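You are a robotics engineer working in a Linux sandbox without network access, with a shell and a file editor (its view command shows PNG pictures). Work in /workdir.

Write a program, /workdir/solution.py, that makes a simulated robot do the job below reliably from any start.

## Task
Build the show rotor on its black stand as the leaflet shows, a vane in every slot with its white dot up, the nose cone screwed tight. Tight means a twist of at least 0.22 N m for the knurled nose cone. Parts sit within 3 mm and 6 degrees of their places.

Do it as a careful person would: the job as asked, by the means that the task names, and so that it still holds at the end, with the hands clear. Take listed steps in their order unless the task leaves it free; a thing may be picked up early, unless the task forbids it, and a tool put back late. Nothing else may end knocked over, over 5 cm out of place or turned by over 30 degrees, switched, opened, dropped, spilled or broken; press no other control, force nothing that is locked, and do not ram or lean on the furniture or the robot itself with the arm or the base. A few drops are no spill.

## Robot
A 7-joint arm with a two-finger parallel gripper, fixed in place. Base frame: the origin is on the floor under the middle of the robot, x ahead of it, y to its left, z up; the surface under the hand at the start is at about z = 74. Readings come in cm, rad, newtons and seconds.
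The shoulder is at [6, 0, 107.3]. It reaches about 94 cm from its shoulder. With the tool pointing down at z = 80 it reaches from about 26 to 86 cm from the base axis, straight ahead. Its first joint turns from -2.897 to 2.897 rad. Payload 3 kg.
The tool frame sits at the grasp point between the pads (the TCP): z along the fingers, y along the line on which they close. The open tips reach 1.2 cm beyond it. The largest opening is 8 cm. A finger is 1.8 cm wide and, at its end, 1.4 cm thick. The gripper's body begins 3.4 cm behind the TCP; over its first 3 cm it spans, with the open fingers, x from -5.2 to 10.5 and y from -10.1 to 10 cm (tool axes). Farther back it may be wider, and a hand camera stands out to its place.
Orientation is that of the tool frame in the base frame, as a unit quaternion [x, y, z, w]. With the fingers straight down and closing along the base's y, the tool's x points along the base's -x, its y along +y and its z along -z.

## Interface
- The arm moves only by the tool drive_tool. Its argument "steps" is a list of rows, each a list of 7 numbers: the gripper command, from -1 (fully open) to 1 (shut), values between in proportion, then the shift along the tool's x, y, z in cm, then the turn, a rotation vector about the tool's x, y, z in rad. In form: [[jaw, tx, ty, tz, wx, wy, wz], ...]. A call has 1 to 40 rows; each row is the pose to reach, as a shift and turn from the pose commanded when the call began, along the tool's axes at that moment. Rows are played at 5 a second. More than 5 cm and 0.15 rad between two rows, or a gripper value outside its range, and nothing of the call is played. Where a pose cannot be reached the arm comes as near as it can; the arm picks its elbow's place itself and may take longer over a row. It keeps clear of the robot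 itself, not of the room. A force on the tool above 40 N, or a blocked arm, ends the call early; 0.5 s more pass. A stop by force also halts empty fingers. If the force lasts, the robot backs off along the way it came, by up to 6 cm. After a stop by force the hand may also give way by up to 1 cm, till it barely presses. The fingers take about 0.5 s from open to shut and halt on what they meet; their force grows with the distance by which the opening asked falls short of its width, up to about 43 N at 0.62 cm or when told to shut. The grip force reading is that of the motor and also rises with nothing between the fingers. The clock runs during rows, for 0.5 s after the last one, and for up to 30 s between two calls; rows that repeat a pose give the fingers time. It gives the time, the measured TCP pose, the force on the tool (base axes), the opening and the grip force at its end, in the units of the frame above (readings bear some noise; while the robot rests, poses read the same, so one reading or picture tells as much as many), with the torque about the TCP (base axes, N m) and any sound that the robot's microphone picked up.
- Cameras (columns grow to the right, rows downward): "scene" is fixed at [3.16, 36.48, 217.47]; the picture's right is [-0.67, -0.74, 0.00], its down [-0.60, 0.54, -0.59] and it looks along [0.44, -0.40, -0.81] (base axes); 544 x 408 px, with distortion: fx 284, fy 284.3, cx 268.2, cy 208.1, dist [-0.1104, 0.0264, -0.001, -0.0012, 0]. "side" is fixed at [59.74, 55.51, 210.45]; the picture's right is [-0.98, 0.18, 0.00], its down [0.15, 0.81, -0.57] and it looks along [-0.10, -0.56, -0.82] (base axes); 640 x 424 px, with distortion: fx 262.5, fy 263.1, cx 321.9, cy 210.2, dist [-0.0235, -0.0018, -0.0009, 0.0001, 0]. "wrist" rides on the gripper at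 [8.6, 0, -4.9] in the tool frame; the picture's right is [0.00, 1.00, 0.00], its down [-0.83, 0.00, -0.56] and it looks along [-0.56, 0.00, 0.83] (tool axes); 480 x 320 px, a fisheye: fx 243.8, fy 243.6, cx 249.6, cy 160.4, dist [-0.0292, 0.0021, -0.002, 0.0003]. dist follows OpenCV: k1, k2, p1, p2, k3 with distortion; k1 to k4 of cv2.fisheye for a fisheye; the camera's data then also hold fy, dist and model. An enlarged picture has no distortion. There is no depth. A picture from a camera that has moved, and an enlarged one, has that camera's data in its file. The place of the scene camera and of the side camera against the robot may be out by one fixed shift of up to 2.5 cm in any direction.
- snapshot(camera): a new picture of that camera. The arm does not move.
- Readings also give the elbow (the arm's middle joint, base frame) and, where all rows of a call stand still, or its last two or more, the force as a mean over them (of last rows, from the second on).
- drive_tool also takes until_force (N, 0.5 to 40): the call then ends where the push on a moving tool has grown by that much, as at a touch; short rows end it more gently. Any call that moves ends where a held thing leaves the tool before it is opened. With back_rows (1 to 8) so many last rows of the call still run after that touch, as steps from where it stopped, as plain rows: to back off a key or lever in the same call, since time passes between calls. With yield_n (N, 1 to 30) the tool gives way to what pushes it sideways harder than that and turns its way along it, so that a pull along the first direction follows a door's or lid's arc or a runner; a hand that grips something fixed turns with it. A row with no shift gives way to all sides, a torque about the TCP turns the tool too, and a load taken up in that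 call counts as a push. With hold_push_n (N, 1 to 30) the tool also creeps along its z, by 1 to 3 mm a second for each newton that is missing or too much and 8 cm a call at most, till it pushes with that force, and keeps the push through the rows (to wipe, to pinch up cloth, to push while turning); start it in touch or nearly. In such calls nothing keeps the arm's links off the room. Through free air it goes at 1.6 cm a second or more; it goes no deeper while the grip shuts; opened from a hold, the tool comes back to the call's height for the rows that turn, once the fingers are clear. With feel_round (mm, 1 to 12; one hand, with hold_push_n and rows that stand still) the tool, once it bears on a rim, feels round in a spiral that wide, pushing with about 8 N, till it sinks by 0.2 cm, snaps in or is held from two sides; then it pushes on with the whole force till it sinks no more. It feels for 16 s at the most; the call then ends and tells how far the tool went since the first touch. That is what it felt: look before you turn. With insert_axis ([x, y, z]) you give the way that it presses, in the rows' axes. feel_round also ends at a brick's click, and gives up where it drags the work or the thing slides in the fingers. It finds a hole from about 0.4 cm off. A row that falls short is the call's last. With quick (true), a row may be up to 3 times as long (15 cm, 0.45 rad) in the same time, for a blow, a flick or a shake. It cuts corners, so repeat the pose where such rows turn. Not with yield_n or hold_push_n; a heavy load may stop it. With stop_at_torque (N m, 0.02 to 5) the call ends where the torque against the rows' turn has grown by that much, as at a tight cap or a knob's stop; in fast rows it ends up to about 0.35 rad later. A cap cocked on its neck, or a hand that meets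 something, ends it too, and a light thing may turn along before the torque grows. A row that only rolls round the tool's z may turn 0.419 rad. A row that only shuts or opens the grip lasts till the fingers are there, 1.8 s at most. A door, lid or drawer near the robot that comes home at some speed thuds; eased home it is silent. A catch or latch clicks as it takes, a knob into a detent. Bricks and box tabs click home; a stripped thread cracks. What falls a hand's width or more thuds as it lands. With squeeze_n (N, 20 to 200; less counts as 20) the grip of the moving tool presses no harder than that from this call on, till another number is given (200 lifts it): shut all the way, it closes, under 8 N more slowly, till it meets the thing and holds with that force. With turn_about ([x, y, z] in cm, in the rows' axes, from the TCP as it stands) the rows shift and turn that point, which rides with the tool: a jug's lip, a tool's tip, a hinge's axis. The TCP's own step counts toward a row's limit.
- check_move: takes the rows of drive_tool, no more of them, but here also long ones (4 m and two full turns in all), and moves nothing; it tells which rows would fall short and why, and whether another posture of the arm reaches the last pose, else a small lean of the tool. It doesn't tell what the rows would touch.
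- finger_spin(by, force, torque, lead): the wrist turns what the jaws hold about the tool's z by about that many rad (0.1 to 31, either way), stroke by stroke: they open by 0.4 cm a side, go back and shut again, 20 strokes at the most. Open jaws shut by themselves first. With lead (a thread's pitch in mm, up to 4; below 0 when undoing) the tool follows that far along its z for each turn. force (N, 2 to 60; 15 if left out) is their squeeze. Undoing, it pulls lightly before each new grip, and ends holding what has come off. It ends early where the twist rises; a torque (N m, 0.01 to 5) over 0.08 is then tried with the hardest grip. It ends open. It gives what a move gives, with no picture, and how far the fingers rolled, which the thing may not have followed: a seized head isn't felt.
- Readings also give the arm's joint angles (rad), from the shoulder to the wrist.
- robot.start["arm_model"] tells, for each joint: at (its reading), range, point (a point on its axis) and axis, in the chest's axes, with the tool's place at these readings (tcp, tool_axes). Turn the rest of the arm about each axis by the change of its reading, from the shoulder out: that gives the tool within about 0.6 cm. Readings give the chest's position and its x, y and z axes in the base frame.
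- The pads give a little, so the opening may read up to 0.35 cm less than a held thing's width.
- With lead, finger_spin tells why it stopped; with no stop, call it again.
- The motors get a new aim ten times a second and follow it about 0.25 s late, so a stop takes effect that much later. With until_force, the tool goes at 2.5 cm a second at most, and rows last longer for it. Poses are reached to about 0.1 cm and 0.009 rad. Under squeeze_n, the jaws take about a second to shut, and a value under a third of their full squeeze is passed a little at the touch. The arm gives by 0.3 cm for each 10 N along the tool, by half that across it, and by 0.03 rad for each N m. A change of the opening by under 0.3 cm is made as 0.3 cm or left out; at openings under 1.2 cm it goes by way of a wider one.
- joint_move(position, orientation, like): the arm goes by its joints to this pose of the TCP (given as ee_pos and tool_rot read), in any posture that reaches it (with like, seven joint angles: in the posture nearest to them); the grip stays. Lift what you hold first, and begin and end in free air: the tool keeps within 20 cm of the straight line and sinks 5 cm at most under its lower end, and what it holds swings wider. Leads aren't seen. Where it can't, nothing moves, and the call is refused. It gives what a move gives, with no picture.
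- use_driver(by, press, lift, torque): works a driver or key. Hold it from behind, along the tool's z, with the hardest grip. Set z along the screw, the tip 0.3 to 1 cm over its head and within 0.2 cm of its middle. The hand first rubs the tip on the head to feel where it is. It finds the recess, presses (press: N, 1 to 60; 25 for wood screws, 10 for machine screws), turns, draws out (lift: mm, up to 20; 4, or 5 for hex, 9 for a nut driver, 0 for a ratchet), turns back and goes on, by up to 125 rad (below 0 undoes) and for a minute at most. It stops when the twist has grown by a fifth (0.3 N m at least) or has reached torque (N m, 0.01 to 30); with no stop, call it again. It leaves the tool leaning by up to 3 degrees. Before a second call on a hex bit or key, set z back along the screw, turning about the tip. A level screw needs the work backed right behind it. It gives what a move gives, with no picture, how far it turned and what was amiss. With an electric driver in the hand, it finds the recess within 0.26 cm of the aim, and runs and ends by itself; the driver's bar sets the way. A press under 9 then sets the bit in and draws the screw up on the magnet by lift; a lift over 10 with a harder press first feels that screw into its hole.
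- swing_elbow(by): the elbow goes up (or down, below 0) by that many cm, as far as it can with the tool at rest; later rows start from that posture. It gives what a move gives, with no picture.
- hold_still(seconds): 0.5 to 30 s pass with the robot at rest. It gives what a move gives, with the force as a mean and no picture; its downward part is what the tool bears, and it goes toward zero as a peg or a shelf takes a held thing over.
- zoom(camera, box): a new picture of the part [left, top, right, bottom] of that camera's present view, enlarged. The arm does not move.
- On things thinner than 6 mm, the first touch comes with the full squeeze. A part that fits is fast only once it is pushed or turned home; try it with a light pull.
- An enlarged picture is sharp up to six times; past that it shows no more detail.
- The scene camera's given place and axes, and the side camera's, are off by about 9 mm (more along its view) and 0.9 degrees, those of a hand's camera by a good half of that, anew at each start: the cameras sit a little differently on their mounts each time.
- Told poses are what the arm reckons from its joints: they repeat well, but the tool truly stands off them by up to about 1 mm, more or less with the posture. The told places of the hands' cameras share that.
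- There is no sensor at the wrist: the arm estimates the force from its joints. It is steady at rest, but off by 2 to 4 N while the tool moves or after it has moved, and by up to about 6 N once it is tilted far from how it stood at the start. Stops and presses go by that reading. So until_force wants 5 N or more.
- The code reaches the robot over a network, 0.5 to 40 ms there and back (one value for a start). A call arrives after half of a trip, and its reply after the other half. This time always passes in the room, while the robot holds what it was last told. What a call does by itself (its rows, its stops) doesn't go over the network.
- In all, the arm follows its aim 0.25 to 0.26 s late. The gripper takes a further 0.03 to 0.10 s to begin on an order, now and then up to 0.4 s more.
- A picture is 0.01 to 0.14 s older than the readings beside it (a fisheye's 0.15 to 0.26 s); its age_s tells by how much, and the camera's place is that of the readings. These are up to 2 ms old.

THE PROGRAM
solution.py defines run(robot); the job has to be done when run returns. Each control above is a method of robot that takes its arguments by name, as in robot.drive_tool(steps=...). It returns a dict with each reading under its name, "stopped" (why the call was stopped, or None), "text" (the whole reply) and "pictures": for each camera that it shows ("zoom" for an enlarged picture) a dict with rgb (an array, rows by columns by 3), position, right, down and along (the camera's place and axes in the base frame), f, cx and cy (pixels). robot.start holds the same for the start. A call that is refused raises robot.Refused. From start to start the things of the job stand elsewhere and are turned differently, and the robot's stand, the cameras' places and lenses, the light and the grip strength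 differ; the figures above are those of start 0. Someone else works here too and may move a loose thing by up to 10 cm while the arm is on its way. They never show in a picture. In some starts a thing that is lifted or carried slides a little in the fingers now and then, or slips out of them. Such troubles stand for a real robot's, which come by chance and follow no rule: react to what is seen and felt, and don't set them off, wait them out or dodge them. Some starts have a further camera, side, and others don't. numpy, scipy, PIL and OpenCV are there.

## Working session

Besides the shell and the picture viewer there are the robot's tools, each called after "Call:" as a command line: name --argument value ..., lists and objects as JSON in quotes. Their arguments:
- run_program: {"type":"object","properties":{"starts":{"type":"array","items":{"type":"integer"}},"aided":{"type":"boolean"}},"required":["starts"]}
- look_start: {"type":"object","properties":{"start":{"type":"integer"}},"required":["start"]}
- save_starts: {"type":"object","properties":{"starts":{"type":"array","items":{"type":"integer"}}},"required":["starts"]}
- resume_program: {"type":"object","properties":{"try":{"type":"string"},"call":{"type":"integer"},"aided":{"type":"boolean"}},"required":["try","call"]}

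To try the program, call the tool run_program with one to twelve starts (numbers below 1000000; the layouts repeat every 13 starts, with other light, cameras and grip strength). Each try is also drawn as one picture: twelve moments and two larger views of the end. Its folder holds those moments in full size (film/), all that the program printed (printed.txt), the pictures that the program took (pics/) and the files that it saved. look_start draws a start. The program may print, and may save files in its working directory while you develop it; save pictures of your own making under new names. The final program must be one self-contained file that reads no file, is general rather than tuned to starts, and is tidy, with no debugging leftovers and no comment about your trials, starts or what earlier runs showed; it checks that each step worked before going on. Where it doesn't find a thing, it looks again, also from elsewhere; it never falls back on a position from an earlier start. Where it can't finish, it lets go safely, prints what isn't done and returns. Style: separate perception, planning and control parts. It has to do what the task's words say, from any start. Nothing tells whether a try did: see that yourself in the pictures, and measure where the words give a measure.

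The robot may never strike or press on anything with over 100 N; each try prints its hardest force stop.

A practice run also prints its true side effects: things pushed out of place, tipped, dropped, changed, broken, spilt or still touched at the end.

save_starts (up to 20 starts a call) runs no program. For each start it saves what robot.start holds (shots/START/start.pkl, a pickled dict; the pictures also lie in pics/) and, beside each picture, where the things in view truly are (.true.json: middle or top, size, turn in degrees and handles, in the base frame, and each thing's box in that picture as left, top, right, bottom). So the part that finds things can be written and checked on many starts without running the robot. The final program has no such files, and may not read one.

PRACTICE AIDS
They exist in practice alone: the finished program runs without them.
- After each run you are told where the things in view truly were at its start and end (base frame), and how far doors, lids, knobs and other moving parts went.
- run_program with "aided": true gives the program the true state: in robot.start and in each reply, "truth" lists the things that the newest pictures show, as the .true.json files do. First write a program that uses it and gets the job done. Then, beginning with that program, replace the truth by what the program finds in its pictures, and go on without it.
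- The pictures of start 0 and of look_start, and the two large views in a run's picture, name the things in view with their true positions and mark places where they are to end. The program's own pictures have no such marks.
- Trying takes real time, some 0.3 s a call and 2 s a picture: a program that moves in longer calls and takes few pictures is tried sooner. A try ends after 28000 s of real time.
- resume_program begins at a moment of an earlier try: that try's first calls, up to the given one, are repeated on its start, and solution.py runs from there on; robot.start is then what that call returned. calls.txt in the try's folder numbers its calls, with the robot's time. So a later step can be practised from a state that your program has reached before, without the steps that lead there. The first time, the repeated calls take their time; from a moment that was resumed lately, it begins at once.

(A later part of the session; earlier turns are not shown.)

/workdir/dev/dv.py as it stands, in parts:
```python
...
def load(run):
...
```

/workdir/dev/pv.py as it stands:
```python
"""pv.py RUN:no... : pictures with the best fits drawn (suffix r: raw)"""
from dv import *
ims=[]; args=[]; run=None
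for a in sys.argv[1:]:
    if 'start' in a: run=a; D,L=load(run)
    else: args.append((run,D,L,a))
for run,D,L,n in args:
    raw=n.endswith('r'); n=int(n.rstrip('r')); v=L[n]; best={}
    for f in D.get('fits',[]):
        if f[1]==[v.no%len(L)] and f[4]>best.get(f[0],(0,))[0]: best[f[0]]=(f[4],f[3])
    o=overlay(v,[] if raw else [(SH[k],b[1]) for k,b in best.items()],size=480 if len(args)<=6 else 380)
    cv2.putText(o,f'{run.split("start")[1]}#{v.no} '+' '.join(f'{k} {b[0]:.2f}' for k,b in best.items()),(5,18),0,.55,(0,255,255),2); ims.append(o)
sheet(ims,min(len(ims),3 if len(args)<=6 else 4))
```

```bash
cd /workdir && ls runs | tail -30 && grep -n "" runs/034_start40/dev.txt | sed -n 60,135p | cut -c1-200
```

```text
020_start6
021_start26
021_start27
021_start28
021_start29
021_start30
021_start31
022_start30
023_start30
024_start30
025_start30
026_start30
027_start30
028_start30
029_start30
030_start30
031_start30
032_start30
033_start30
034_start32
034_start33
034_start34
034_start35
034_start36
034_start37
034_start38
034_start39
034_start40
034_start41
035_start40
60:[335]  #72 grip 3.02 -0.02 1.60 -5.3 -10.6 180.0 w 0.44 sup 0.64 z 5.34
61:[338]  #73 MOUNTED 5 yes sup 0.80
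62:[344]  #74 inspect vane True 29.11 33.31 74.01 0.9 1.4 55.0 sup 0.73
63:[351]  #75 grip 2.92 -0.04 1.72 -5.3 -10.2 179.7 w 0.41 sup 0.70 z 7.09
64:[356]  #76 grip 2.94 -0.04 1.69 -5.3 -10.4 179.7 w 0.41 sup 0.71 z 10.03
65:[358]  #77 grip 2.93 -0.03 1.69 -5.3 -10.6 179.8 w 0.41 sup 0.73 z 7.90
66:[358]   lined up: base 0.81 corr [ 0.07 -0.05 -0.45  0.   -0.    0.01] q [ 1.1  0.5 -0.4  2.1  0.7  0.5  1.6]
67:[360]  #78 grip 2.96 -0.04 1.69 -4.9 -10.1 179.6 w 0.41 sup 0.70 z 5.31
68:[363]  #79 MOUNTED 6 yes sup 0.81
69:[368]  #80 inspect vane True 31.63 21.82 73.97 0.8 1.5 40.4 sup 0.77
70:[374]  #81 grip 3.76 -0.24 3.41 -1.9 -44.2 -180.0 w 0.28 sup 0.22>0.69(8) z 3.73
71:[374]  set down
72:[377]   swing the held thing left the tool; the commanded pose is now the measured one off [ 0.01 -0.02  0.01  0.   -0.    0.  ] q [ 0.69 -0.04  0.02  2.7  -0.    0.69  0.  ] like [ 0.69 -0.03  0.0
73:[377] !! #81 the arm did not arrive (the held thing left the tool) <set_down travel swing expect> 0.22>0.69(8)
74:[382]  #82 MOUNTED 7 NO sup 0.16>0.22(13)
75:[398] !! #87 a viewpoint is out of reach <persist take_stock face_rotor travel> 
76:[440] survey #103 v(31,79) v(27,63) v(63,15) v(84,22) p(46,32) c(52,19) l(78,66) h(43,66) h(69,34)
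77:[457]  #104 inspect vane True 29.26 65.55 73.96 0.1 1.5 -124.2 sup 0.76
78:[464]  #105 grip 2.98 -0.03 1.63 -4.9 -10.2 179.6 w 0.44 sup 0.72 z 7.08
79:[468]   swing the held thing left the tool; the commanded pose is now the measured one off [-22.07  19.85  -0.07   0.05   0.07  -2.11] q [ 1.21  0.48 -0.03  1.86 -0.25  0.7  -2.01] like [0.66 0.43 
80:[468] !! #105 the arm did not arrive (the held thing left the tool) <carry travel swing expect> 0.72
81:[475]  #106 MOUNTED 7 NO sup 0.14>0.20(13)
82:[491] !! #111 a viewpoint is out of reach <persist take_stock face_rotor travel> 
83:[531] survey #127 v(27,71) v(31,79) v(63,15) v(84,22) p(46,32) c(52,19) l(79,66) h(43,66) h(69,34)
84:[550]  #128 inspect vane True 66.38 14.30 73.96 0.5 1.5 166.2 sup 0.76
85:[557]  #129 grip 2.97 -0.03 1.63 -5.3 -10.0 179.7 w 0.44 sup 0.74 z 7.10
86:[564]  #130 grip 2.96 -0.02 1.63 -5.2 -9.9 179.8 w 0.44 sup 0.75 z 9.98
87:[566]  #131 grip 2.96 -0.02 1.63 -5.2 -9.8 179.8 w 0.44 sup 0.76 z 7.94
88:[566]   lined up: base 0.81 corr [-0.   -0.04 -0.47 -0.    0.    0.01] q [ 0.7  0.6 -0.   1.9  0.3  0.6  1.2]
89:[569]   line stopped in row 9: the force on the tool changed by off [ 0.06 -0.04  0.15 -0.   -0.   -0.01] F [-1.5 -0.1  0.6] T [0.04, -0.32, -0.13] q [0.66 0.63 0.01 1.91 0.34 0.56 1.17]
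90:[569]  #132 grip 2.98 -0.03 1.61 -4.3 -9.5 179.7 w 0.44 sup 0.68 z 5.34
91:[572]  #133 MOUNTED 7 yes sup 0.78
92:[580]  #134 inspect vane True 29.09 74.13 75.18 -90.5 4.6 -154.1 sup 0.75
93:[580]  #135 inspect vane True 29.37 81.90 74.01 -0.0 1.1 -59.7 sup 0.71
94:[580]   grasp cost 4.0
95:[587]  #136 grip 3.15 -0.78 1.19 1.4 -66.2 84.1 w 6.39 sup 0.72 z 8.19
96:[587]  set down
97:[593]  #137 grip 3.14 -0.79 1.21 1.3 -66.2 84.1 w 6.39 sup 0.72 z 4.18
98:[602]  #138 inspect vane True 32.31 48.26 74.97 -89.1 2.8 -170.1 sup 0.24>0.70(2)
99:[602]   grasp cost 5.0
100:[608]  #139 inspect vane True 32.70 45.82 74.99 89.5 2.0 -171.2 sup 0.47>0.77(2)
101:[608]   grasp cost 5.0
102:[615]  #140 inspect vane True 32.69 45.71 74.92 90.7 1.2 -171.6 sup 0.78
103:[615]   grasp cost 4.0
104:[621]  #141 grip 3.20 0.83 1.19 -0.2 42.2 90.6 w 6.37 sup 0.83 z 7.92
105:[621]  set down
106:[627]  #142 grip 3.18 0.84 1.21 -0.1 41.9 91.4 w 6.37 sup 0.76 z 4.29
107:[640]  #143 inspect vane True 26.32 45.43 73.96 0.7 1.3 -0.4 sup 0.73
108:[647]  #144 grip 2.98 -0.03 1.58 -4.8 -10.2 179.5 w 0.44 sup 0.77 z 7.17
109:[652]  #145 grip 2.97 -0.03 1.60 -4.9 -10.1 179.5 w 0.44 sup 0.74 z 9.93
110:[655]  #146 grip 2.97 -0.03 1.59 -5.0 -10.1 179.6 w 0.44 sup 0.74 z 7.93
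111:[655]   lined up: base 0.79 corr [ 0.04 -0.04 -0.39  0.   -0.    0.  ] q [0.7 0.7 0.  1.7 0.2 0.9 0.7]
112:[658]  #147 grip 3.00 -0.03 1.58 -4.7 -9.5 179.3 w 0.44 sup 0.70 z 5.32
113:[661]  #148 MOUNTED 8 yes sup 0.75
114:[665]  #149 inspect vane True 29.39 81.94 74.00 0.9 2.2 -59.4 sup 0.75
115:[671]  #150 grip 3.23 -0.05 1.68 -7.4 -21.3 -178.5 w 0.44 sup 0.81 z 7.23
116:[674]   swing the held thing left the tool; the commanded pose is now the measured one off [-14.55  22.34  -1.32  -0.08   0.03  -1.02] q [ 1.17  1.06 -0.27  1.02  0.71  1.12  1.27] like [0.7  0.93
117:[674] !! #150 the arm did not arrive (the held thing left the tool) <carry travel swing expect> 0.81
118:[679]  #151 MOUNTED 9 NO sup 0.14>0.18(14)
119:[695] !! #156 a viewpoint is out of reach <persist take_stock face_rotor travel> 
120:[738] survey #172 v(36,59) v(84,22) p(46,32) c(52,19) l(78,65) h(43,66) h(69,34)
121:[756]  #173 inspect vane True 33.49 58.07 75.06 -89.7 4.3 3.8 sup 0.58>0.80(3)
122:[756]   grasp cost 5.5
123:[761]  #174 inspect vane True 33.57 57.97 75.03 -88.6 4.0 3.4 sup 0.70
124:[761]   grasp cost 4.5
125:[768]  #175 grip 3.14 -0.85 1.28 0.2 -65.9 85.3 w 6.39 sup 0.42>0.73(4) z 8.14
126:[768]  set down
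127:[775]  #176 grip 3.15 -0.86 1.32 1.4 -65.9 84.5 w 6.37 sup 0.71 z 4.18
128:[785]  #177 inspect vane True 32.67 45.41 73.95 0.4 1.3 177.3 sup 0.79
129:[792]  #178 grip 3.05 -0.03 1.64 -5.1 -10.4 179.7 w 0.44 sup 0.72 z 7.12
130:[797]  #179 grip 3.03 -0.03 1.64 -5.5 -10.2 179.9 w 0.44 sup 0.72 z 10.09
131:[798]  #180 grip 3.03 -0.03 1.65 -5.5 -10.1 179.8 w 0.44 sup 0.72 z 7.85
132:[798]   lined up: base 0.81 corr [ 0.02 -0.01 -0.39  0.01  0.    0.  ] q [0.7 0.8 0.  1.4 0.1 1.  0.2]
133:[801]  #181 grip 3.07 -0.02 1.61 -5.5 -10.1 180.0 w 0.44 sup 0.67 z 5.34
134:[804]  #182 MOUNTED 9 yes sup 0.78
135:[809]  #183 inspect vane True 84.79 24.90 73.91 -0.2 1.8 -104.3 sup 0.63>0.69(2)
```

```bash
cd /workdir && sed -n 225,250p runs/034_start40/calls.txt | cut -c1-260; grep -n -B12 -A12 "not tight" runs/034_start33/dev.txt | cut -c1-200; python3 dev/pv.py 034_start33 133
```

```text
225 356.0 s joint_move
226 356.0 s zoom
227 357.7 s drive_tool
228 357.7 s zoom
229 360.5 s drive_tool
230 360.5 s zoom
231 361.8 s drive_tool
232 363.3 s drive_tool
233 363.3 s zoom
234 364.9 s drive_tool
235 367.7 s joint_move
236 367.8 s zoom
237 369.1 s drive_tool
238 371.4 s drive_tool
239 372.8 s drive_tool
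240 374.3 s drive_tool
241 374.3 s zoom
242 376.7 s joint_move
243 377.8 s drive_tool
244 379.1 s drive_tool
245 381.9 s joint_move
246 381.9 s zoom
247 385.1 s joint_move
248 385.1 s zoom
249 389.1 s joint_move
250 389.1 s zoom
121-[526]  #127 inspect cone True 48.52 -52.55 74.09 -0.7 -0.2 1.5 sup 0.69
122-[533]  #128 grip 0.16 -0.02 1.43 -0.4 -0.3 133.2 w 3.91 sup 0.68 z 7.23
123-[537]  #129 grip 0.17 -0.03 1.42 -0.4 -0.1 133.9 w 3.91 sup 0.65 z 13.59
124-[539]  #130 grip 0.17 -0.02 1.45 -0.3 0.4 134.1 w 3.91 sup 0.60 z 11.48
125-[541]  #131 grip 0.18 -0.03 1.44 -0.4 0.2 133.9 w 3.91 sup 0.62 z 11.28
126-[541]   lined up: base 0.37 corr [ 0.04  0.02 -0.15 -0.01 -0.    0.03] q [-0.4  0.4  0.   2.  -0.   0.7 -2.7]
127-[544]   line stopped in row 4: the force on the tool changed by off [-0.02 -0.04  0.75  0.   -0.    0.  ] F [-0.8 -0.2 -0.3] T [0.06, -0.07, 0.21] q [-0.37  0.44  0.05  2.05 -0.04  0.66 -2.72]
128-[544]  #132 grip 0.17 -0.02 1.47 -0.3 0.4 133.9 w 3.91 sup 0.62 z 10.65
129-[598]   screw None rolled 16.005 z 85.78 []
130-[665]   screw None rolled 16.005 z 85.48 []
131-[689]   screw the twist at the wrist rose to the torque asked for rolled 1.414 z 85.26 []
132-[709]  #133 MOUNTED 13 NO sup 0.44>0.53(13)
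133:[709] !! #133 the nose cone is not tight on its seat <build persist advance tighten> 
134-[715]  #134 MOUNTED 13 yes sup 0.77
135-[736]   screw the twist at the wrist rose to the torque asked for rolled 0.035 z 85.36 []
136-[755]  #135 MOUNTED 13 yes sup 0.67>0.68(13)
```

View /workdir/v.png

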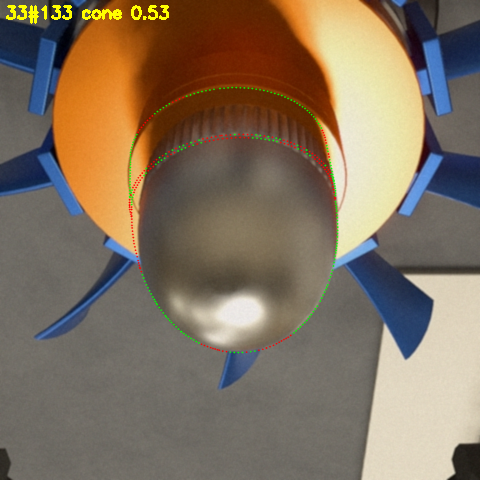

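```bash
cd /workdir && cat src/p4_finding.py | sed -n 1,330p
```

```text
# ======================================================================================================
# Perception: finding the things on the table
# ======================================================================================================


@dataclass(eq=False)
class Thing:
    """A shape at a pose; `measured` once a close view has shown it, `set_aside` once it is put on a free spot."""
    shape: Shape
    pose: np.ndarray
    measured: bool = False
    set_aside: bool = False

    @property
    def middle(self):
        return point_of(self.pose, self.shape.middle)

    @property
    def cloud(self):
        return moved(self.pose, self.shape.cloud)


def resting(shape, poses, height):
    """The poses raised or lowered until the shape's lowest point is at this height."""
    bottom = moved(poses, shape.edges[:, 0])[..., 2].min(axis=-1)
    return shift(np.multiply.outer(height - bottom, Z)) @ poses


def blueness(view):
    """+1 where the picture has a vane's blue, -1 where it clearly has not."""
    red, _, blue = np.moveaxis(view.blurred(1) / view.lens.cast, 2, 0)
    return np.clip(((blue - red) / (blue + red + 12) - 0.17) / 0.08, -1, 1)


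def paleness(view):
    """+1 where the picture is much lighter than the table, -1 where it is not."""
    light = view.blurred(1).max(axis=2)
    return np.clip((light / np.percentile(light, 40) - 1.4) / 0.2, -1, 1)


def glint(view):
    """How much brighter than their surroundings and than the table small spots are, like the cone's highlight."""
    light, cm = np.log(view.blurred(1).mean(axis=2) + 10), view.focal / 50
    spot = cv2.getStructuringElement(cv2.MORPH_ELLIPSE, [int(4.5 * cm) | 1] * 2)
    around = cv2.morphologyEx(light, cv2.MORPH_OPEN, spot)
    return np.clip(cv2.GaussianBlur(light - np.maximum(around, np.median(light)), (0, 0), 0.6 * cm), 1e-3, 0.7)


def dot_evidence(view, vane, others=()):
    """+1 if the view shows the white dot where a vane at this pose has it, -1 if it shows none there, else 0."""
    spots = moved(vane, DOT + ring(np.vstack([circle(0.12, 4), [(0.45, 0), (0.6, 0), (-0.33, 0.3), (-0.33, -0.3)]]), 0))
    if unit(view.eye - spots[0]) @ vane[:3, 2] < 0.25 or not unscreened(view, spots, others).all():
        return 0
    dot, around = np.median(sample(view.blurred(1), view.project(spots)[None])[0, :, 0].reshape(2, 4), axis=1)
    return 1 if dot > 1.1 * around + 12 else -int(around < 200)


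class Ground:
    """A level square of cells round a point, onto which pictures are laid."""

    def __init__(self, centre, reach, cell):
        self.centre, self.cell, self.half = np.asarray(centre, float), cell, int(reach / cell)
        steps = np.arange(-self.half, self.half + 1) * cell
        self.points = self.centre + np.stack(np.meshgrid(steps, steps, [0], indexing="ij"), axis=-1)[:, :, 0]

    def shadows(self, clouds, eye):
        """For each cloud, the cells in front of which the eye sees it."""
        x, y, z = np.moveaxis(clouds - eye.astype(np.float32), 2, 0)
        start = ((eye - self.centre) / self.cell).tolist()
        stretch = -start[2] / np.minimum(z, -0.1)
        i, j = (np.clip(ray * stretch + (begin + self.half + 1.5), 0, 2 * self.half + 2).astype(int)
                for ray, begin in zip((x, y), start))
        masks = np.zeros((len(clouds), 2 * self.half + 3, 2 * self.half + 3), np.uint8)
        masks[np.arange(len(clouds))[:, None], i, j] = 1
        return masks[:, 1:-1, 1:-1]

    def outline_of(self, thing, eye):
        """The cells that a thing covers, with a little to spare."""
        mask = self.shadows(thing.cloud[None], eye)[0]
        size = int((2.5 if thing.shape is LEAFLET else 0.5) / self.cell) | 1
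        mask = cv2.morphologyEx(mask, cv2.MORPH_CLOSE, np.ones((size + 2, size + 2)))
        return cv2.dilate(mask, np.ones((3, 3))) > 0

    def lay(self, view, image):
        """The picture's values at the cells, and which cells it shows."""
        return sample(image, view.project(self.points)), view.shows(self.points)

    def evidence(self, views, colour, others):
        """One map of a colour for each view; 0 where the view shows nothing, or one of the other things."""
        maps = []
        for view in views:
            values, shown = self.lay(view, colour(view))
            for other in others:
                shown &= ~self.outline_of(other, view.eye)
            maps.append((values * shown).astype(np.float32))
        return np.array(maps)

    def peaks(self, values, apart_by, count):
        """The places of the highest values, and those values."""
        tops = np.argwhere((values == ndimage.maximum_filter(values, int(2 * apart_by / self.cell) + 1)) & (values > 0))
        tops = tops[np.argsort(-values[tuple(tops.T)])[:count]]
        return self.points[tuple(tops.T)], values[tuple(tops.T)]


def slide(shape, poses, views, colour, others, centre, reach, cell):
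    """Slides each pose, which stands at the centre, to where its silhouette covers most of a colour and
    leaves least round it. Gives the poses, best first, and the best one's balance (1 if it is all that colour)."""
    stencil = Ground(centre, 1.5 * shape.radius, cell)
    ground = Ground(centre, 1.5 * shape.radius + reach, cell)
    views = [view for view in views if view.shows(ground.points[::4, ::4]).any()]
    if not views:
        return poses, 0.0
    clouds, maps = moved(poses, shape.surface(0.7 * cell)).astype(np.float32), ground.evidence(views, colour, others)
    spectrum, masks, padded = 0, [], [fft.next_fast_len(len(maps[0]), True)] * 2
    for view, evidence in zip(views, maps):
        masks.append(np.array([cv2.morphologyEx(mask, cv2.MORPH_CLOSE, np.ones((3, 3)))
                               for mask in stencil.shadows(clouds, view.eye)], np.float32))
        stencils = 1.5 * masks[-1] - 0.5 * np.array([cv2.dilate(mask, np.ones((5, 5))) for mask in masks[-1]])
        spectrum += fft.rfft2(evidence, padded) * fft.rfft2(stencils, padded).conj()
    steps = 2 * (ground.half - stencil.half) + 1
    scores = fft.irfft2(spectrum, padded)[:, :steps, :steps]
    flat = scores.reshape(len(poses), -1)
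    corners = np.column_stack(np.unravel_index(flat.argmax(axis=1), scores.shape[1:]))
    order = np.argsort(-flat.max(axis=1))
    (i, j), size = corners[order[0]], 2 * stencil.half + 1
    covered = maps[:, i:i + size, j:j + size] * np.array([mask[order[0]] for mask in masks])
    slid = shift(ring((corners - ground.half + stencil.half) * cell, 0)) @ poses
    return slid[order], covered.sum() / (np.abs(covered).sum() + 2 / cell ** 2)


class Stain:
    """A vane's colour round a place in one picture, on a coarse grid, with the depth of what may hide it."""
    CELL = 0.22

    def __init__(self, view, place, reach, others):
        self.view, self.size, self.step = view, int(2 * reach / self.CELL), self.CELL / view.pixel_size(place)
        self.corner = (view.project(place) - self.step * self.size / 2).astype(np.float32)
        pixels = self.corner + self.step * (0.5 + np.stack(np.indices([self.size] * 2), axis=2))
        self.depth = sample(np.minimum(view.hand_depth, 999).astype(np.float32), pixels / 4 - 0.5).ravel()
        colour = sample(cv2.GaussianBlur(blueness(view), (0, 0), 0.3 * self.step), pixels)
        colour[np.any((pixels < 0) | (pixels > view.size), axis=2)] = 0
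        for other in others:
            cells, depths = self.cells(other.pose[None], other.shape.surface(0.15))
            np.minimum.at(self.depth, cells, depths + 0.3)
            if other.shape is VANE:
                covered = np.bincount(cells.ravel(), minlength=colour.size).reshape(colour.shape) > 0
                colour[ndimage.binary_dilation(covered) & (colour > 0)] = 0
        self.colour = np.pad(colour[1:-1, 1:-1], 1).ravel()

    def cells(self, poses, points):
        """For each pose, the cells that its points fall in, and their depths."""
        pixels, depths = self.view.project_many(poses, points)
        i, j = np.clip((pixels - self.corner) / self.step, 0, self.size - 1).astype(int).transpose(2, 0, 1)
        return i * self.size + j, depths

    def shown(self, poses, points):
        """The cells of the points, and an empty one for those that are hidden."""
        cells, depths = self.cells(poses, points)
        return cells * (depths < self.depth[cells])

    def cover(self, poses):
        """How much of the colour a vane covers at each pose, less what it covers of other colours."""
        masks = np.zeros((len(poses), self.colour.size), np.float32)
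        masks[np.arange(len(poses))[:, None], self.shown(poses, VANE.surface(0.25))] = 1
        return masks @ self.colour


def stray_vane(views, centre, others):
    """The pose of a vane on the rotor or under it: where the views agree on a blue that the other things do not
    explain. None if there is no such place."""
    def votes(points):
        return sum(stain.colour[stain.shown(np.eye(4)[None], points)[0]] for stain in stains)

    stains, steps = [Stain(view, centre + 5 * Z, 17, others) for view in views], np.arange(-13, 13.1, 0.4)
    offsets = np.column_stack(spread(steps, steps, np.arange(0.4, 11, 0.4)))
    agreed = np.clip(votes(centre + offsets) - 1, 0, 1) * (np.linalg.norm(offsets * (1, 1, 0.7), axis=1) < 13)
    density = ndimage.gaussian_filter(agreed.reshape(len(steps), len(steps), -1), 2.5, mode="constant")
    if density.max() < 0.03:
        return None
    guesses = tumble(views, centre + offsets[density.argmax()], others)
    found, _ = identify(VANE, views, guesses, ANYHOW, others, bed=(centre[2], np.inf))
    return found if votes(moved(found, VANE.cloud)).mean() > 1 else None


def tumble(views, place, others):
    """Poses, turned in any way, in which a vane near the place best explains the blue in the views."""
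    stains, random = [Stain(view, place, 6.2, others) for view in views], np.random.default_rng(0)

    def best_first(poses):
        return poses[np.argsort(-sum(stain.cover(poses @ shift(-VANE.middle)) for stain in stains))]

    poses = pose(Rotation.random(4000, random).as_matrix(), place + random.normal(size=(4000, 3)) * 0.8)
    for size, count in zip(np.geomspace(0.6, 0.08, 14), np.geomspace(150, 24, 14).astype(int)):
        poses = np.repeat(distinct(best_first(poses), count, max(size, 0.25)), 1200 // count, axis=0)
        shakes = random.normal(size=(len(poses), 6)) * size * [1, 1, 1, 0.35, 0.35, 0.35]
        shakes[::1200 // count] = 0
        poses = pose(rotation(shakes[:, 3:]) @ poses[:, :3, :3], poses[:, :3, 3] + shakes[:, :3])
    for found in distinct(best_first(poses), 6):
        yield from found @ shift(-VANE.middle) @ np.array([np.eye(4), TURNED_OVER])


def topple(shape, views, middle, others):
    """The pose and support of a round part that may lean, lie or be upside down near a point."""
    looks, tilt, count = (KNURLED_CONE, 1.73, 24) if shape is CONE else (shape, 0.33, 6)
    turns = pose(rotation(np.vstack([np.zeros(3), tilt * ring(circle(1, count), 0)])), middle)
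    poses = (np.concatenate([turns, turns @ spin(X, np.pi)]) if shape is PLATE else turns) @ shift(-shape.middle)

    def from_view(view):
        guesses = (scan(looks, [view], at, 1.5, np.pi / SLOTS * (shape is DISC), others)[0] for at in poses)
        found, _ = best_of(fit(shape, [view], guess, ANYHOW, COARSE, others) for guess in guesses)
        return fit(shape, views, found, ANYHOW, (0.4,) + COARSE, others)

    return best_of(map(from_view, views))


def glints(views, centre, reach, others):
    """Likely places of the cone, on the centre's level, and how bright its highlight is at each."""
    ground = Ground(centre + 3.2 * Z, reach, 0.3)
    maps = ground.evidence(views, glint, others)
    places, brightness = ground.peaks(ndimage.gaussian_filter(mean_seen(maps), 2), 3, 5)
    return places - 3.2 * Z, brightness


def mean_seen(maps):
    """The mean of some maps of evidence over those that show each cell."""
    return np.maximum(maps, 0).sum(axis=0) / np.maximum(np.sum(maps != 0, axis=0), 2)


def ring_votes(rings, views, centre, reach, others):
    """Likely places, on the centre's level, of a thing with these level rings (radius, height)."""
    votes = 0
    for radius, height in rings:
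        ground = Ground(centre + height * Z, reach, 0.3)
        offsets = Ground(np.zeros(3), radius + 1, 0.3).points
        band = np.exp(-0.5 * ((np.linalg.norm(offsets, axis=2) - radius) / 0.25) ** 2)
        kernels = level(2 * heading(offsets)) * (band / band.sum())[..., None]
        trend = 0
        for view in views:
            colours, shown = ground.lay(view, view.blurred(1))
            for other in others:
                shown &= ~ground.outline_of(other, view.eye)
            trend += doubled_normals(*np.gradient(colours, axis=(0, 1)), 8) * shown[..., None]
        votes += sum(cv2.filter2D(trend[..., k], -1, kernels[..., k]) for k in (0, 1))
    return ground.peaks(votes, 2, 5)[0] - height * Z


# The level rings (radius, height) by which round things are found.
RINGS = {STAND: [(6.15, 0.9), (3, FLANGE_TOP)], DISC: [(4.5, DISC_TOP), (1.85, HUB_TOP)],
         PLATE: [(4.3, 0.2), (2.37, PLATE_TOP)], CONE: [(2.1, 1.8)]}
UPTURNED_PLATE_RINGS = [(4.4, PLATE_TOP), (2.0, PLATE_TOP)]

# How far a fit may shift and turn a thing along the base axes.
ON_TABLE = (0.5, 0.5, 0.05, 0.003, 0.003, 0.2)
NEARLY_LEVEL = (0.5, 0.5, 0.1, 0.01, 0.01, 0.2)
ON_STAND = (0.15, 0.15, 0.05, 0.002, 0.002, 0.04)
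IN_HAND = (0.2, 0.2, 0.2, 0.05, 0.05, 0.05)
ANYHOW = (0.5, 0.5, 0.5, 0.2, 0.2, 0.2)

# The support that settles where a part is, in wide and in close pictures, and the handicap of an odd pose.
SURE_FROM_AFAR = {DISC: 0.62, PLATE: 0.65, CONE: 0.85}
CLEARLY_SEEN = {DISC: 0.5, PLATE: 0.5, CONE: 0.72}
SURE = {DISC: 0.5, VANE: 0.5, PLATE: 0.45, CONE: 0.4}
ODD = 0.08

# A vane with its dot down, and one that sags in its slot until the plate holds it.
TURNED_OVER = shift(VANE_HEIGHT * Z) @ spin(X, np.pi)
HANGING = shift(1.7 * X) @ spin(Y, 0.1) @ shift(-1.7 * X)


class Scene:
    """What is known to be on the table. `rotor` holds the stand and the parts that are mounted on it; `doubts`
    holds the places where a close look did not show what was expected."""

    def __init__(self):
        self.table = 74.0
        self.rotor, self.loose, self.furniture, self.doubts = [], [], [], []

    @property
    def stand(self):
        return self.rotor[0]

    @property
    def things(self):
        return self.rotor + self.loose + self.furniture

    def besides(self, thing):
        return [other for other in self.things if other is not thing]

    def on_table(self, point):
        return np.array([point[0], point[1], self.table])

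    def from_stand(self, thing):
        return level_gap(thing.middle, self.stand.middle)

    def at_rotor(self, thing):
        return self.from_stand(thing) < 11

    def screens(self, thing=None):
        """The things whose place in a picture says nothing about a vane's colour."""
        return [other for other in self.besides(thing) if other.shape not in (HOLDER, STAND)]

    def lose(self, thing):
        """Forgets a loose thing that did not prove to be where it was seen."""
        self.doubts.append(thing.middle)
        self.loose = [other for other in self.loose if other is not thing]

    def doubt(self, thing):
        return 0.15 * sum(level_gap(place, thing.middle) < 2.5 for place in self.doubts)

    def leads(self, shape, views, centre, reach, astray):
        """Places on the centre's level where a round thing may be, each with a merit."""
        masked = self.things if centre[2] < self.table + FLANGE_TOP else []
        leads = list(zip(*glints(views, centre, reach, masked))) if shape is CONE else []
        if shape is not CONE or astray:
            masked = [thing for thing in masked if thing.shape is not HOLDER]
            for rings in [RINGS[shape]] + [UPTURNED_PLATE_RINGS] * (astray and shape is PLATE):
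                leads += [(place, 0) for place in ring_votes(rings, views, centre, reach, masked)
                          if all(gap_between(place, other) > 1 for other, _ in leads)]
        return leads

    def find_round(self, shape, views, centre, reach, astray=False, last_seen=()):
        """The best place for a round thing on the centre's level, and its support. One that is astray may lean
        or lie."""
        others, best = [other for other in self.things if other.shape is not HOLDER], (None, 0)
        leads = self.leads(shape, views, centre, reach, astray)
        for place in last_seen:
            merits = [merit for at, merit in leads if gap_between(at, place) < 2]
            leads.append((place, 0.15 + max(merits, default=0)))
        for place, merit in leads:
            near = [view for view in views if view.shows(place[None])[0]]
```

```bash
cd /workdir && cat solution.py; cat runs/035_start40/printed.txt | cut -c1-400; cat > solution.py <<'EOF'
import numpy as np
def run(robot):
    print('start', robot.start.get('t'), robot.start.get('width'), robot.start.get('ee_pos'), robot.start.get('gripper_force'))
    for k in range(8):
        r = robot.hold_still(seconds=0.5)
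        print(r['t'], r['width'], r['gripper_force'], r['stopped'], [ (k,v) for k,v in r.items() if 'sound' in k or 'hear' in k])
EOF
```

```text
def run(robot):
    print(robot.start['text'])
    for k in range(3):
        r=robot.hold_still(seconds=.5); print(r['text'])
    for cam in ('wrist','scene'):
        r=robot.snapshot(camera=cam); print([(t['name'],t['centre']) for t in r.get('truth',[]) if 'vane' in t['name'] and t['centre'][0]<40 and t['centre'][1]<40])
t: 376.7
ee_pos: [33.9, 23.76, 86.92]
tool_rot: [-0.344, 0.934, -0.036, -0.095]
force: [-1.1, -0.5, -1.0]
torque: [0.01, -0.09, -0.29]
width: 0.0
gripper_force: 21.6
joint angles: [0.689, -0.035, 0.017, 2.697, -0.002, 0.686, 0.002]
elbow: [11.38, 4.61, 139.21]
chest position: [-0.01, -0.01, 107.29]
chest axes: [[1.0, 0.0, 0.0], [0.0, 1.0, 0.0], [0.0, 0.0, 1.0]]
stopped: the held thing left the tool; the commanded pose is now the measured one
t: 377.7
ee_pos: [33.9, 23.76, 86.91]
tool_rot: [-0.344, 0.934, -0.036, -0.095]
force: [-1.1, -0.5, -1.0]
mean force: [-1.11, -0.46, -1.02]
torque: [0.03, -0.09, -0.29]
width: 0.0
gripper_force: 20.9
joint angles: [0.689, -0.035, 0.017, 2.695, -0.002, 0.686, 0.002]
elbow: [11.38, 4.61, 139.21]
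chest position: [-0.01, -0.01, 107.29]
chest axes: [[1.0, 0.0, 0.0], [0.0, 1.0, 0.0], [0.0, 0.0, 1.0]]
heard: thud
t: 378.7
ee_pos: [33.9, 23.76, 86.91]
tool_rot: [-0.344, 0.934, -0.036, -0.095]
force: [-1.2, -0.5, -1.1]
mean force: [-1.13, -0.45, -1.01]
torque: [0.03, -0.09, -0.29]
width: 0.0
gripper_force: 21.3
joint angles: [0.689, -0.035, 0.017, 2.695, -0.002, 0.686, 0.002]
elbow: [11.38, 4.61, 139.21]
chest position: [-0.01, -0.01, 107.29]
chest axes: [[1.0, 0.0, 0.0], [0.0, 1.0, 0.0], [0.0, 0.0, 1.0]]
t: 379.7
ee_pos: [33.9, 23.76, 86.91]
tool_rot: [-0.344, 0.934, -0.036, -0.095]
force: [-1.2, -0.4, -1.0]
mean force: [-1.17, -0.44, -1.02]
torque: [0.02, -0.09, -0.3]
width: 0.0
gripper_force: 21.7
joint angles: [0.689, -0.035, 0.017, 2.695, -0.002, 0.686, 0.002]
elbow: [11.38, 4.61, 139.21]
chest position: [-0.01, -0.01, 107.29]
chest axes: [[1.0, 0.0, 0.0], [0.0, 1.0, 0.0], [0.0, 0.0, 1.0]]
[('rotor vane', [34.9, 22.0, 0.9])]
[('rotor vane', [34.9, 22.0, 0.9])]
```

Call:
resume_program --try "034_start40" --call 240

```text
start 40: the program ran to its end; ended at 382 s after 8 calls; force stops 0; side effects: br vane8 is still touched; picture: runs/036_start40/film.png
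truly, at the start (base frame, cm): slotted rotor disc middle [24.7, 50.1, 76.1], turned -26.0 degrees; locking plate middle [45.9, 32.2, 75.0], turned -12.0 degrees; rotor vane middle [39.2, 55.2, 75.2], turned 27.0 degrees; rotor vane middle [38.9, 41.5, 75.2], turned 67.0 degrees; rotor vane middle [56.7, 62.1, 75.2], turned 50.0 degrees; rotor vane middle [27.4, 62.9, 75.2], turned -124.0 degrees; rotor vane middle [31.0, 79.1, 75.2], turned -60.0 degrees; rotor vane middle [66.3, 43.9, 75.4], turned -47.0 degrees; rotor vane middle [63.3, 15.1, 75.2], turned 166.0 degrees; rotor vane middle [84.0, 21.8, 75.2], turned -105.0 degrees; rotor vane middle [53.1, 54.7, 75.2], turned 99.0 degrees; rotor vane middle [56.9, 26.5, 75.2], turned 48.0 degrees; knurled nose cone middle [52.1, 19.5, 76.1], turned -31.0 degrees
truly, at the end (base frame, cm): slotted rotor disc middle [50.6, 44.9, 81.1], turned -44.0 degrees; locking plate middle [45.9, 32.2, 75.0], turned -12.0 degrees; rotor vane middle [44.0, 45.9, 80.3], turned 172.0 degrees; rotor vane middle [51.7, 38.4, 80.3], turned -80.0 degrees; rotor vane middle [44.7, 41.8, 80.3], turned -152.0 degrees; rotor vane middle [27.4, 62.9, 75.2], turned -124.0 degrees; rotor vane middle [31.0, 79.1, 75.2], turned -60.0 degrees; rotor vane middle [45.9, 49.5, 80.3], turned 136.0 degrees; rotor vane middle [63.3, 15.1, 75.2], turned 166.0 degrees; rotor vane middle [84.0, 21.8, 75.2], turned -105.0 degrees; rotor vane middle [34.5, 24.1, 80.5], turned 43.0 degrees; rotor vane middle [47.6, 39.0, 80.3], turned -116.0 degrees; knurled nose cone middle [52.1, 19.5, 76.1], turned -31.0 degrees; vane holder middle [69.3, 33.9, 74.7], turned -76.0 degrees; vane holder middle [43.4, 66.1, 74.7], turned -45.0 degrees
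start 374.3 0.28 [33.92, 23.76, 82.53] 29.3
375.3 0.28 28.6 None []
376.3 0.28 29.0 None []
377.3 0.28 29.4 None []
378.3 0.28 29.1 None []
379.4 0.28 28.9 None []
380.4 0.28 29.6 None []
381.4 0.28 28.8 None []
382.4 0.28 28.7 None []
```

```bash
cd /workdir && cat > solution.py <<'EOF'
import numpy as np
from scipy.spatial.transform import Rotation
def rep(r): print(r['t'], r['ee_pos'], r['width'], r['gripper_force'], r['stopped'], r.get('heard'))
def run(robot):
    s=robot.start; R=Rotation.from_quat(s['tool_rot']).as_matrix(); up=R.T@[0,0,1]
    for k in range(10):
        r=robot.drive_tool(steps=[[1,*(up*1.0).tolist(),0,0,0]]); rep(r)
        if r['width']<0.1: break
    rep(robot.hold_still(seconds=1))
    r=robot.snapshot(camera='wrist'); print([(t['name'],t['centre']) for t in r.get('truth',[]) if 'vane' in t['name'] and t['centre'][0]<40 and t['centre'][1]<40])
EOF
```

```text
(no output)
```

Call:
resume_program --try "034_start40" --call 240 --aided true

```text
start 40: the program ran to its end; ended at 383 s after 12 calls; force stops 0; side effects: br vane8 is still touched; picture: runs/037_start40/film.png
truly, at the start (base frame, cm): slotted rotor disc middle [24.7, 50.1, 76.1], turned -26.0 degrees; locking plate middle [45.9, 32.2, 75.0], turned -12.0 degrees; rotor vane middle [39.2, 55.2, 75.2], turned 27.0 degrees; rotor vane middle [38.9, 41.5, 75.2], turned 67.0 degrees; rotor vane middle [56.7, 62.1, 75.2], turned 50.0 degrees; rotor vane middle [27.4, 62.9, 75.2], turned -124.0 degrees; rotor vane middle [31.0, 79.1, 75.2], turned -60.0 degrees; rotor vane middle [66.3, 43.9, 75.4], turned -47.0 degrees; rotor vane middle [63.3, 15.1, 75.2], turned 166.0 degrees; rotor vane middle [84.0, 21.8, 75.2], turned -105.0 degrees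; rotor vane middle [53.1, 54.7, 75.2], turned 99.0 degrees; rotor vane middle [56.9, 26.5, 75.2], turned 48.0 degrees; knurled nose cone middle [52.1, 19.5, 76.1], turned -31.0 degrees
truly, at the end (base frame, cm): slotted rotor disc middle [50.6, 44.9, 81.1], turned -44.0 degrees; locking plate middle [45.9, 32.2, 75.0], turned -12.0 degrees; rotor vane middle [44.0, 45.9, 80.3], turned 172.0 degrees; rotor vane middle [51.7, 38.4, 80.3], turned -80.0 degrees; rotor vane middle [44.7, 41.8, 80.3], turned -152.0 degrees; rotor vane middle [27.4, 62.9, 75.2], turned -124.0 degrees; rotor vane middle [31.0, 79.1, 75.2], turned -60.0 degrees; rotor vane middle [45.9, 49.5, 80.3], turned 136.0 degrees; rotor vane middle [63.3, 15.1, 75.2], turned 166.0 degrees; rotor vane middle [84.0, 21.8, 75.2], turned -105.0 degrees; rotor vane middle [34.5, 24.0, 90.5], turned 43.0 degrees; rotor vane middle [47.6, 39.0, 80.3], turned -116.0 degrees; knurled nose cone middle [52.1, 19.5, 76.1], turned -31.0 degrees; vane holder middle [69.3, 33.9, 74.7], turned -76.0 degrees
375.0 [33.9, 23.76, 83.47] 0.28 28.6 None None
375.7 [33.87, 23.73, 84.52] 0.28 29.3 None None
376.4 [33.91, 23.73, 85.52] 0.28 29.1 None None
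377.1 [33.9, 23.73, 86.57] 0.28 29.2 None None
377.9 [33.98, 23.72, 87.52] 0.28 29.0 None None
378.6 [33.93, 23.7, 88.56] 0.28 28.8 None None
379.3 [33.93, 23.7, 89.5] 0.28 28.8 None None
380.0 [33.94, 23.72, 90.56] 0.28 29.1 None None
380.7 [33.92, 23.71, 91.53] 0.28 29.4 None None
381.5 [33.91, 23.67, 92.51] 0.28 29.3 None None
383.0 [33.92, 23.68, 92.51] 0.28 28.6 None None
[('rotor vane', [34.5, 24.0, 90.5])]
```

```bash
cd /workdir && cat > solution.py <<'EOF'
import numpy as np
from scipy.spatial.transform import Rotation
def rep(r): print(r['t'], r['ee_pos'], r['width'], r['gripper_force'], r['stopped'], r.get('heard'))
def run(robot):
    s=robot.start; R=Rotation.from_quat(s['tool_rot']).as_matrix(); up=R.T@[0,0,1]
    for z in (86.92, 90, 86, 95, 85, 100):
        r=robot.joint_move(position=[33.9,23.76,z],orientation=s['tool_rot'],like=s['joint angles']); rep(r)
        if r['width']<0.1: break
    rep(robot.hold_still(seconds=1))
    r=robot.snapshot(camera='wrist'); print([(t['name'],t['centre']) for t in r.get('truth',[]) if 'vane' in t['name'] and t['centre'][0]<40 and t['centre'][1]<40])
EOF
```

```text
(no output)
```

Call:
resume_program --try "034_start40" --call 240 --aided true

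```text
start 40: the program ran to its end; ended at 382 s after 8 calls; force stops 0; side effects: br vane8 is still touched; picture: runs/038_start40/film.png
truly, at the start (base frame, cm): slotted rotor disc middle [24.7, 50.1, 76.1], turned -26.0 degrees; locking plate middle [45.9, 32.2, 75.0], turned -12.0 degrees; rotor vane middle [39.2, 55.2, 75.2], turned 27.0 degrees; rotor vane middle [38.9, 41.5, 75.2], turned 67.0 degrees; rotor vane middle [56.7, 62.1, 75.2], turned 50.0 degrees; rotor vane middle [27.4, 62.9, 75.2], turned -124.0 degrees; rotor vane middle [31.0, 79.1, 75.2], turned -60.0 degrees; rotor vane middle [66.3, 43.9, 75.4], turned -47.0 degrees; rotor vane middle [63.3, 15.1, 75.2], turned 166.0 degrees; rotor vane middle [84.0, 21.8, 75.2], turned -105.0 degrees; rotor vane middle [53.1, 54.7, 75.2], turned 99.0 degrees; rotor vane middle [56.9, 26.5, 75.2], turned 48.0 degrees; knurled nose cone middle [52.1, 19.5, 76.1], turned -31.0 degrees
truly, at the end (base frame, cm): slotted rotor disc middle [50.6, 44.9, 81.1], turned -44.0 degrees; locking plate middle [45.9, 32.2, 75.0], turned -12.0 degrees; rotor vane middle [44.0, 45.9, 80.3], turned 172.0 degrees; rotor vane middle [51.7, 38.4, 80.3], turned -80.0 degrees; rotor vane middle [44.7, 41.8, 80.3], turned -152.0 degrees; rotor vane middle [27.4, 62.9, 75.2], turned -124.0 degrees; rotor vane middle [31.0, 79.1, 75.2], turned -60.0 degrees; rotor vane middle [45.9, 49.5, 80.3], turned 136.0 degrees; rotor vane middle [63.3, 15.1, 75.2], turned 166.0 degrees; rotor vane middle [84.0, 21.8, 75.2], turned -105.0 degrees; rotor vane middle [34.5, 24.1, 98.0], turned 43.0 degrees; rotor vane middle [47.6, 39.0, 80.3], turned -116.0 degrees; knurled nose cone middle [52.1,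 19.5, 76.1], turned -31.0 degrees
375.2 [33.88, 23.76, 86.87] 0.28 28.6 None None
376.1 [33.84, 23.75, 90.07] 0.28 29.3 None None
377.1 [33.89, 23.75, 86.0] 0.28 29.1 None None
378.2 [33.88, 23.72, 95.02] 0.28 29.2 None None
379.4 [33.92, 23.74, 84.97] 0.28 29.0 None None
380.7 [33.88, 23.73, 100.02] 0.28 28.8 None None
382.2 [33.88, 23.72, 100.01] 0.28 28.8 None None
[('rotor vane', [34.5, 24.1, 98.0])]
```

```bash
cd /workdir && ls runs/034_start40 runs/035_start40; cat > solution.py <<'EOF'
import numpy as np, time
from scipy.spatial.transform import Rotation
def rep(r): print(r['t'], r['ee_pos'], r['width'], r['gripper_force'], r['stopped'], r.get('heard'))
def run(robot):
    s=robot.start; R=Rotation.from_quat(s['tool_rot']).as_matrix(); up=R.T@[0,0,1]
    time.sleep(1.5)
    for z in (86.92, 90, 86, 95, 85, 100):
        r=robot.joint_move(position=[33.9,23.76,z],orientation=s['tool_rot'],like=[0.689, -0.035, 0.017, 2.697, -0.002, 0.686, 0.002]); rep(r)
        if r['width']<0.1: break
    rep(robot.hold_still(seconds=1))
    r=robot.snapshot(camera='wrist'); print([(t['name'],t['centre']) for t in r.get('truth',[]) if 'vane' in t['name'] and t['centre'][0]<40 and t['centre'][1]<40])
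EOF
```

```text
runs/034_start40:
calls.txt
dev.txt
film
film.png
log.pkl
pics
printed.txt
solution.py

runs/035_start40:
calls.txt
film
film.png
pics
printed.txt
solution.py
```

Call:
resume_program --try "034_start40" --call 240 --aided true

```text
start 40: the program ran to its end; ended at 384 s after 8 calls; force stops 0; side effects: br vane8 is still touched; picture: runs/039_start40/film.png
truly, at the start (base frame, cm): slotted rotor disc middle [24.7, 50.1, 76.1], turned -26.0 degrees; locking plate middle [45.9, 32.2, 75.0], turned -12.0 degrees; rotor vane middle [39.2, 55.2, 75.2], turned 27.0 degrees; rotor vane middle [38.9, 41.5, 75.2], turned 67.0 degrees; rotor vane middle [56.7, 62.1, 75.2], turned 50.0 degrees; rotor vane middle [27.4, 62.9, 75.2], turned -124.0 degrees; rotor vane middle [31.0, 79.1, 75.2], turned -60.0 degrees; rotor vane middle [66.3, 43.9, 75.4], turned -47.0 degrees; rotor vane middle [63.3, 15.1, 75.2], turned 166.0 degrees; rotor vane middle [84.0, 21.8, 75.2], turned -105.0 degrees; rotor vane middle [53.1, 54.7, 75.2], turned 99.0 degrees; rotor vane middle [56.9, 26.5, 75.2], turned 48.0 degrees; knurled nose cone middle [52.1, 19.5, 76.1], turned -31.0 degrees
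truly, at the end (base frame, cm): slotted rotor disc middle [50.6, 44.9, 81.1], turned -44.0 degrees; locking plate middle [45.9, 32.2, 75.0], turned -12.0 degrees; rotor vane middle [44.0, 45.9, 80.3], turned 172.0 degrees; rotor vane middle [51.7, 38.4, 80.3], turned -80.0 degrees; rotor vane middle [44.7, 41.8, 80.3], turned -152.0 degrees; rotor vane middle [27.4, 62.9, 75.2], turned -124.0 degrees; rotor vane middle [31.0, 79.1, 75.2], turned -60.0 degrees; rotor vane middle [45.9, 49.5, 80.3], turned 136.0 degrees; rotor vane middle [63.3, 15.1, 75.2], turned 166.0 degrees; rotor vane middle [84.0, 21.8, 75.2], turned -105.0 degrees; rotor vane middle [34.5, 24.1, 98.0], turned 43.0 degrees; rotor vane middle [47.6, 39.0, 80.3], turned -116.0 degrees; knurled nose cone middle [52.1, 19.5, 76.1], turned -31.0 degrees
376.7 [33.88, 23.76, 86.87] 0.28 28.6 None None
377.6 [33.84, 23.76, 90.07] 0.28 29.3 None None
378.5 [33.95, 23.79, 85.97] 0.28 29.1 None None
379.6 [33.89, 23.78, 94.96] 0.28 29.2 None None
380.7 [33.93, 23.76, 85.01] 0.28 29.0 None None
382.1 [33.89, 23.76, 100.01] 0.28 28.8 None None
383.6 [33.88, 23.76, 99.99] 0.28 28.8 None None
[('rotor vane', [34.5, 24.1, 98.0])]
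```

```bash
cd /workdir && python3 - <<'EOF'
import pickle,numpy as np
d=pickle.load(open('runs/034_start40/log.pkl','rb'))
print(d['log'][81]['place'],d['log'][81]['width'])
print(open('runs/034_start40/dev.txt').read().split('\n')[71])
EOF
cat runs/035_start40/calls.txt | tail -8; grep -c . runs/034_start40/calls.txt; head -3 runs/034_start40/calls.txt
# all natural losses: where did they happen and with which hold before
grep -B2 "left the tool; the" runs/0{15,21,34}_start*/dev.txt | grep -E " grip |left the tool; the" | sed 's/the commanded pose is now the measured one//; s/runs\///; s/\/dev.txt//; s/ q \[.*//' | cut -c1-150
```

```text
[33.91 23.75 82.53] 0.28
[377]   swing the held thing left the tool; the commanded pose is now the measured one off [ 0.01 -0.02  0.01  0.   -0.    0.  ] q [ 0.69 -0.04  0.02  2.7  -0.    0.69  0.  ] like [ 0.69 -0.03  0.01  2.69  0.    0.69  0.  ]
240 374.3 s drive_tool
241 374.3 s zoom
242 376.7 s joint_move
243 377.7 s hold_still
244 378.7 s hold_still
245 379.7 s hold_still
246 379.7 s snapshot
247 379.8 s snapshot
1081
1 2.7 s joint_move
2 2.7 s zoom
3 2.8 s zoom
015_start17-[446]  #91 grip 2.89 -0.04 1.57 -5.3 -9.9 179.7 w 0.42 sup 0.63 z 7.19
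015_start17:[452]   swing the held thing left the tool;  off [-1.25 -2.38 -1.26  0.01  0.   -0.59]
015_start18-[125]  #22 grip 0.07 -0.01 3.63 -0.1 -0.3 112.7 w 3.78 sup 0.72 z 6.97
015_start18:[128]   swing the held thing left the tool;  off [-12.99   5.48  -2.47  -0.     0.    -0.08]
015_start18-[307]  #63 grip 3.53 -0.01 1.65 -10.6 -21.7 -177.6 w 0.43 sup 0.69 z 7.22
015_start18:[309]   swing the held thing left the tool;  off [-0.01  0.05  0.02 -0.    0.   -0.  ]
015_start18-[524]  #100 grip 2.98 0.02 1.65 -5.7 -10.5 179.4 w 0.43 sup 0.70 z 7.10
015_start18:[527]   swing the held thing left the tool;  off [ 2.62 24.56  0.48 -0.03  0.04  0.61]
015_start20-[694]  #166 grip -0.04 -0.06 1.95 -0.2 -11.3 -92.2 w 4.65 sup 0.75 z 7.05
015_start20:[696]   swing the held thing left the tool;  off [  3.58 -34.47  -5.31  -0.01  -0.     1.62]
015_start23-[482]  #103 grip 3.01 -0.05 1.58 -5.0 -11.0 180.0 w 0.42 sup 0.71 z 7.13
015_start23:[488]   swing the held thing left the tool;  off [ 5.34 -4.45 -0.23 -0.03 -0.    1.05]
015_start23-[825]  #168 grip 3.18 0.76 1.16 0.4 -66.0 -87.7 w 6.36 sup 0.74 z 8.07
015_start23:[828]   swing the held thing left the tool;  off [-7.59 -0.87 -1.99  0.23  0.33 -0.28]
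015_start25-[352]  #66 grip 2.95 -0.03 1.60 -5.1 -11.0 180.0 w 0.41 sup 0.72 z 7.04
015_start25:[355]   swing the held thing left the tool;  off [ -1.87 -12.54  -2.24   0.08  -0.07  -3.03]
015_start25-[531]  #104 grip 3.03 -0.05 1.65 -5.6 -10.4 179.6 w 0.44 sup 0.69 z 7.04
015_start25:[533]   swing the held thing left the tool;  off [-21.06   0.27   0.29  -0.08   0.05   1.47]
021_start27-[271]  #64 grip 2.98 -0.06 1.66 -6.1 -10.4 -179.9 w 0.42 sup 0.66 z 7.07
021_start27:[273]   swing the held thing left the tool;  off [-20.72  -2.78   0.03  -0.13   0.07   2.46]
021_start31-[354]  #83 grip 2.99 -0.09 1.54 -6.5 -9.0 -179.9 w 0.41 sup 0.73 z 7.29
021_start31:[356]   swing the held thing left the tool;  off [  8.12 -34.57  -0.25  -0.12   0.06  -0.8 ]
021_start31-[439]  #99 grip 3.10 -0.74 1.09 0.9 -66.4 85.6 w 6.34 sup 0.74 z 8.17
021_start31:[442]   swing the held thing left the tool;  off [ 0.   -0.02  0.01 -0.   -0.    0.  ]
021_start31-[622]  #139 grip 2.73 -0.10 1.83 -5.6 3.7 178.5 w 0.39 sup 0.75 z 7.33
021_start31:[624]   swing the held thing left the tool;  off [ 2.47 30.82 -1.91  0.07  0.11 -0.26]
021_start31-[674]  #151 grip 3.15 1.23 1.31 -0.6 42.6 90.4 w 6.3 sup 0.75 z 8.04
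021_start31:[678]   swing the held thing left the tool;  off [15.84 14.78  2.01  1.12  0.38  1.83]
034_start33-[435]  #104 grip 2.94 0.10 1.54 -4.9 -10.7 -180.0 w 0.42 sup 0.70 z 7.17
034_start33:[439]   swing the held thing left the tool;  off [ 3.3   4.81 -0.66 -0.01 -0.02  0.49]
034_start36-[269]  #61 grip 3.28 0.66 1.11 -179.7 79.5 -86.5 w 6.32 sup 0.41>0.75(2) z 8.07
034_start36:[273]   swing the held thing left the tool;  off [15.51 23.77  2.25  0.08  0.01 -3.14]
034_start36-[323]  #73 grip 2.97 0.09 1.60 -5.6 -10.5 179.7 w 0.41 sup 0.51>0.74(2) z 7.11
034_start36:[331]   swing the held thing left the tool;  off [ 2.05 -4.13 -1.5  -0.13 -0.04  0.98]
034_start38-[399]  #88 grip 2.87 -0.09 2.19 -5.6 -8.8 179.1 w 0.39 sup 0.78 z 7.20
034_start38:[400]   swing the held thing left the tool;  off [ 0.05 -0.07 -0.78  0.   -0.01  0.  ]
034_start38-[539]  #121 grip 0.03 0.00 1.81 -0.2 0.0 -174.9 w 4.71 sup 0.83 z 7.09
034_start38:[541]   swing the held thing left the tool;  off [ -8.37 -16.96  -4.43   0.     0.01  -0.37]
034_start40-[100]  #19 grip 0.01 -0.02 3.64 -0.0 -0.1 100.4 w 3.8 sup 0.74 z 6.95
034_start40:[102]   swing the held thing left the tool;  off [-9.74  3.59 -2.82  0.01 -0.03  0.12]
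034_start40-[374]  #81 grip 3.76 -0.24 3.41 -1.9 -44.2 -180.0 w 0.28 sup 0.22>0.69(8) z 3.73
034_start40:[377]   swing the held thing left the tool;  off [ 0.01 -0.02  0.01  0.   -0.    0.  ]
034_start40-[464]  #105 grip 2.98 -0.03 1.63 -4.9 -10.2 179.6 w 0.44 sup 0.72 z 7.08
034_start40:[468]   swing the held thing left the tool;  off [-22.07  19.85  -0.07   0.05   0.07  -2.11]
034_start40-[671]  #150 grip 3.23 -0.05 1.68 -7.4 -21.3 -178.5 w 0.44 sup 0.81 z 7.23
034_start40:[674]   swing the held thing left the tool;  off [-14.55  22.34  -1.32  -0.08   0.03  -1.02]
```

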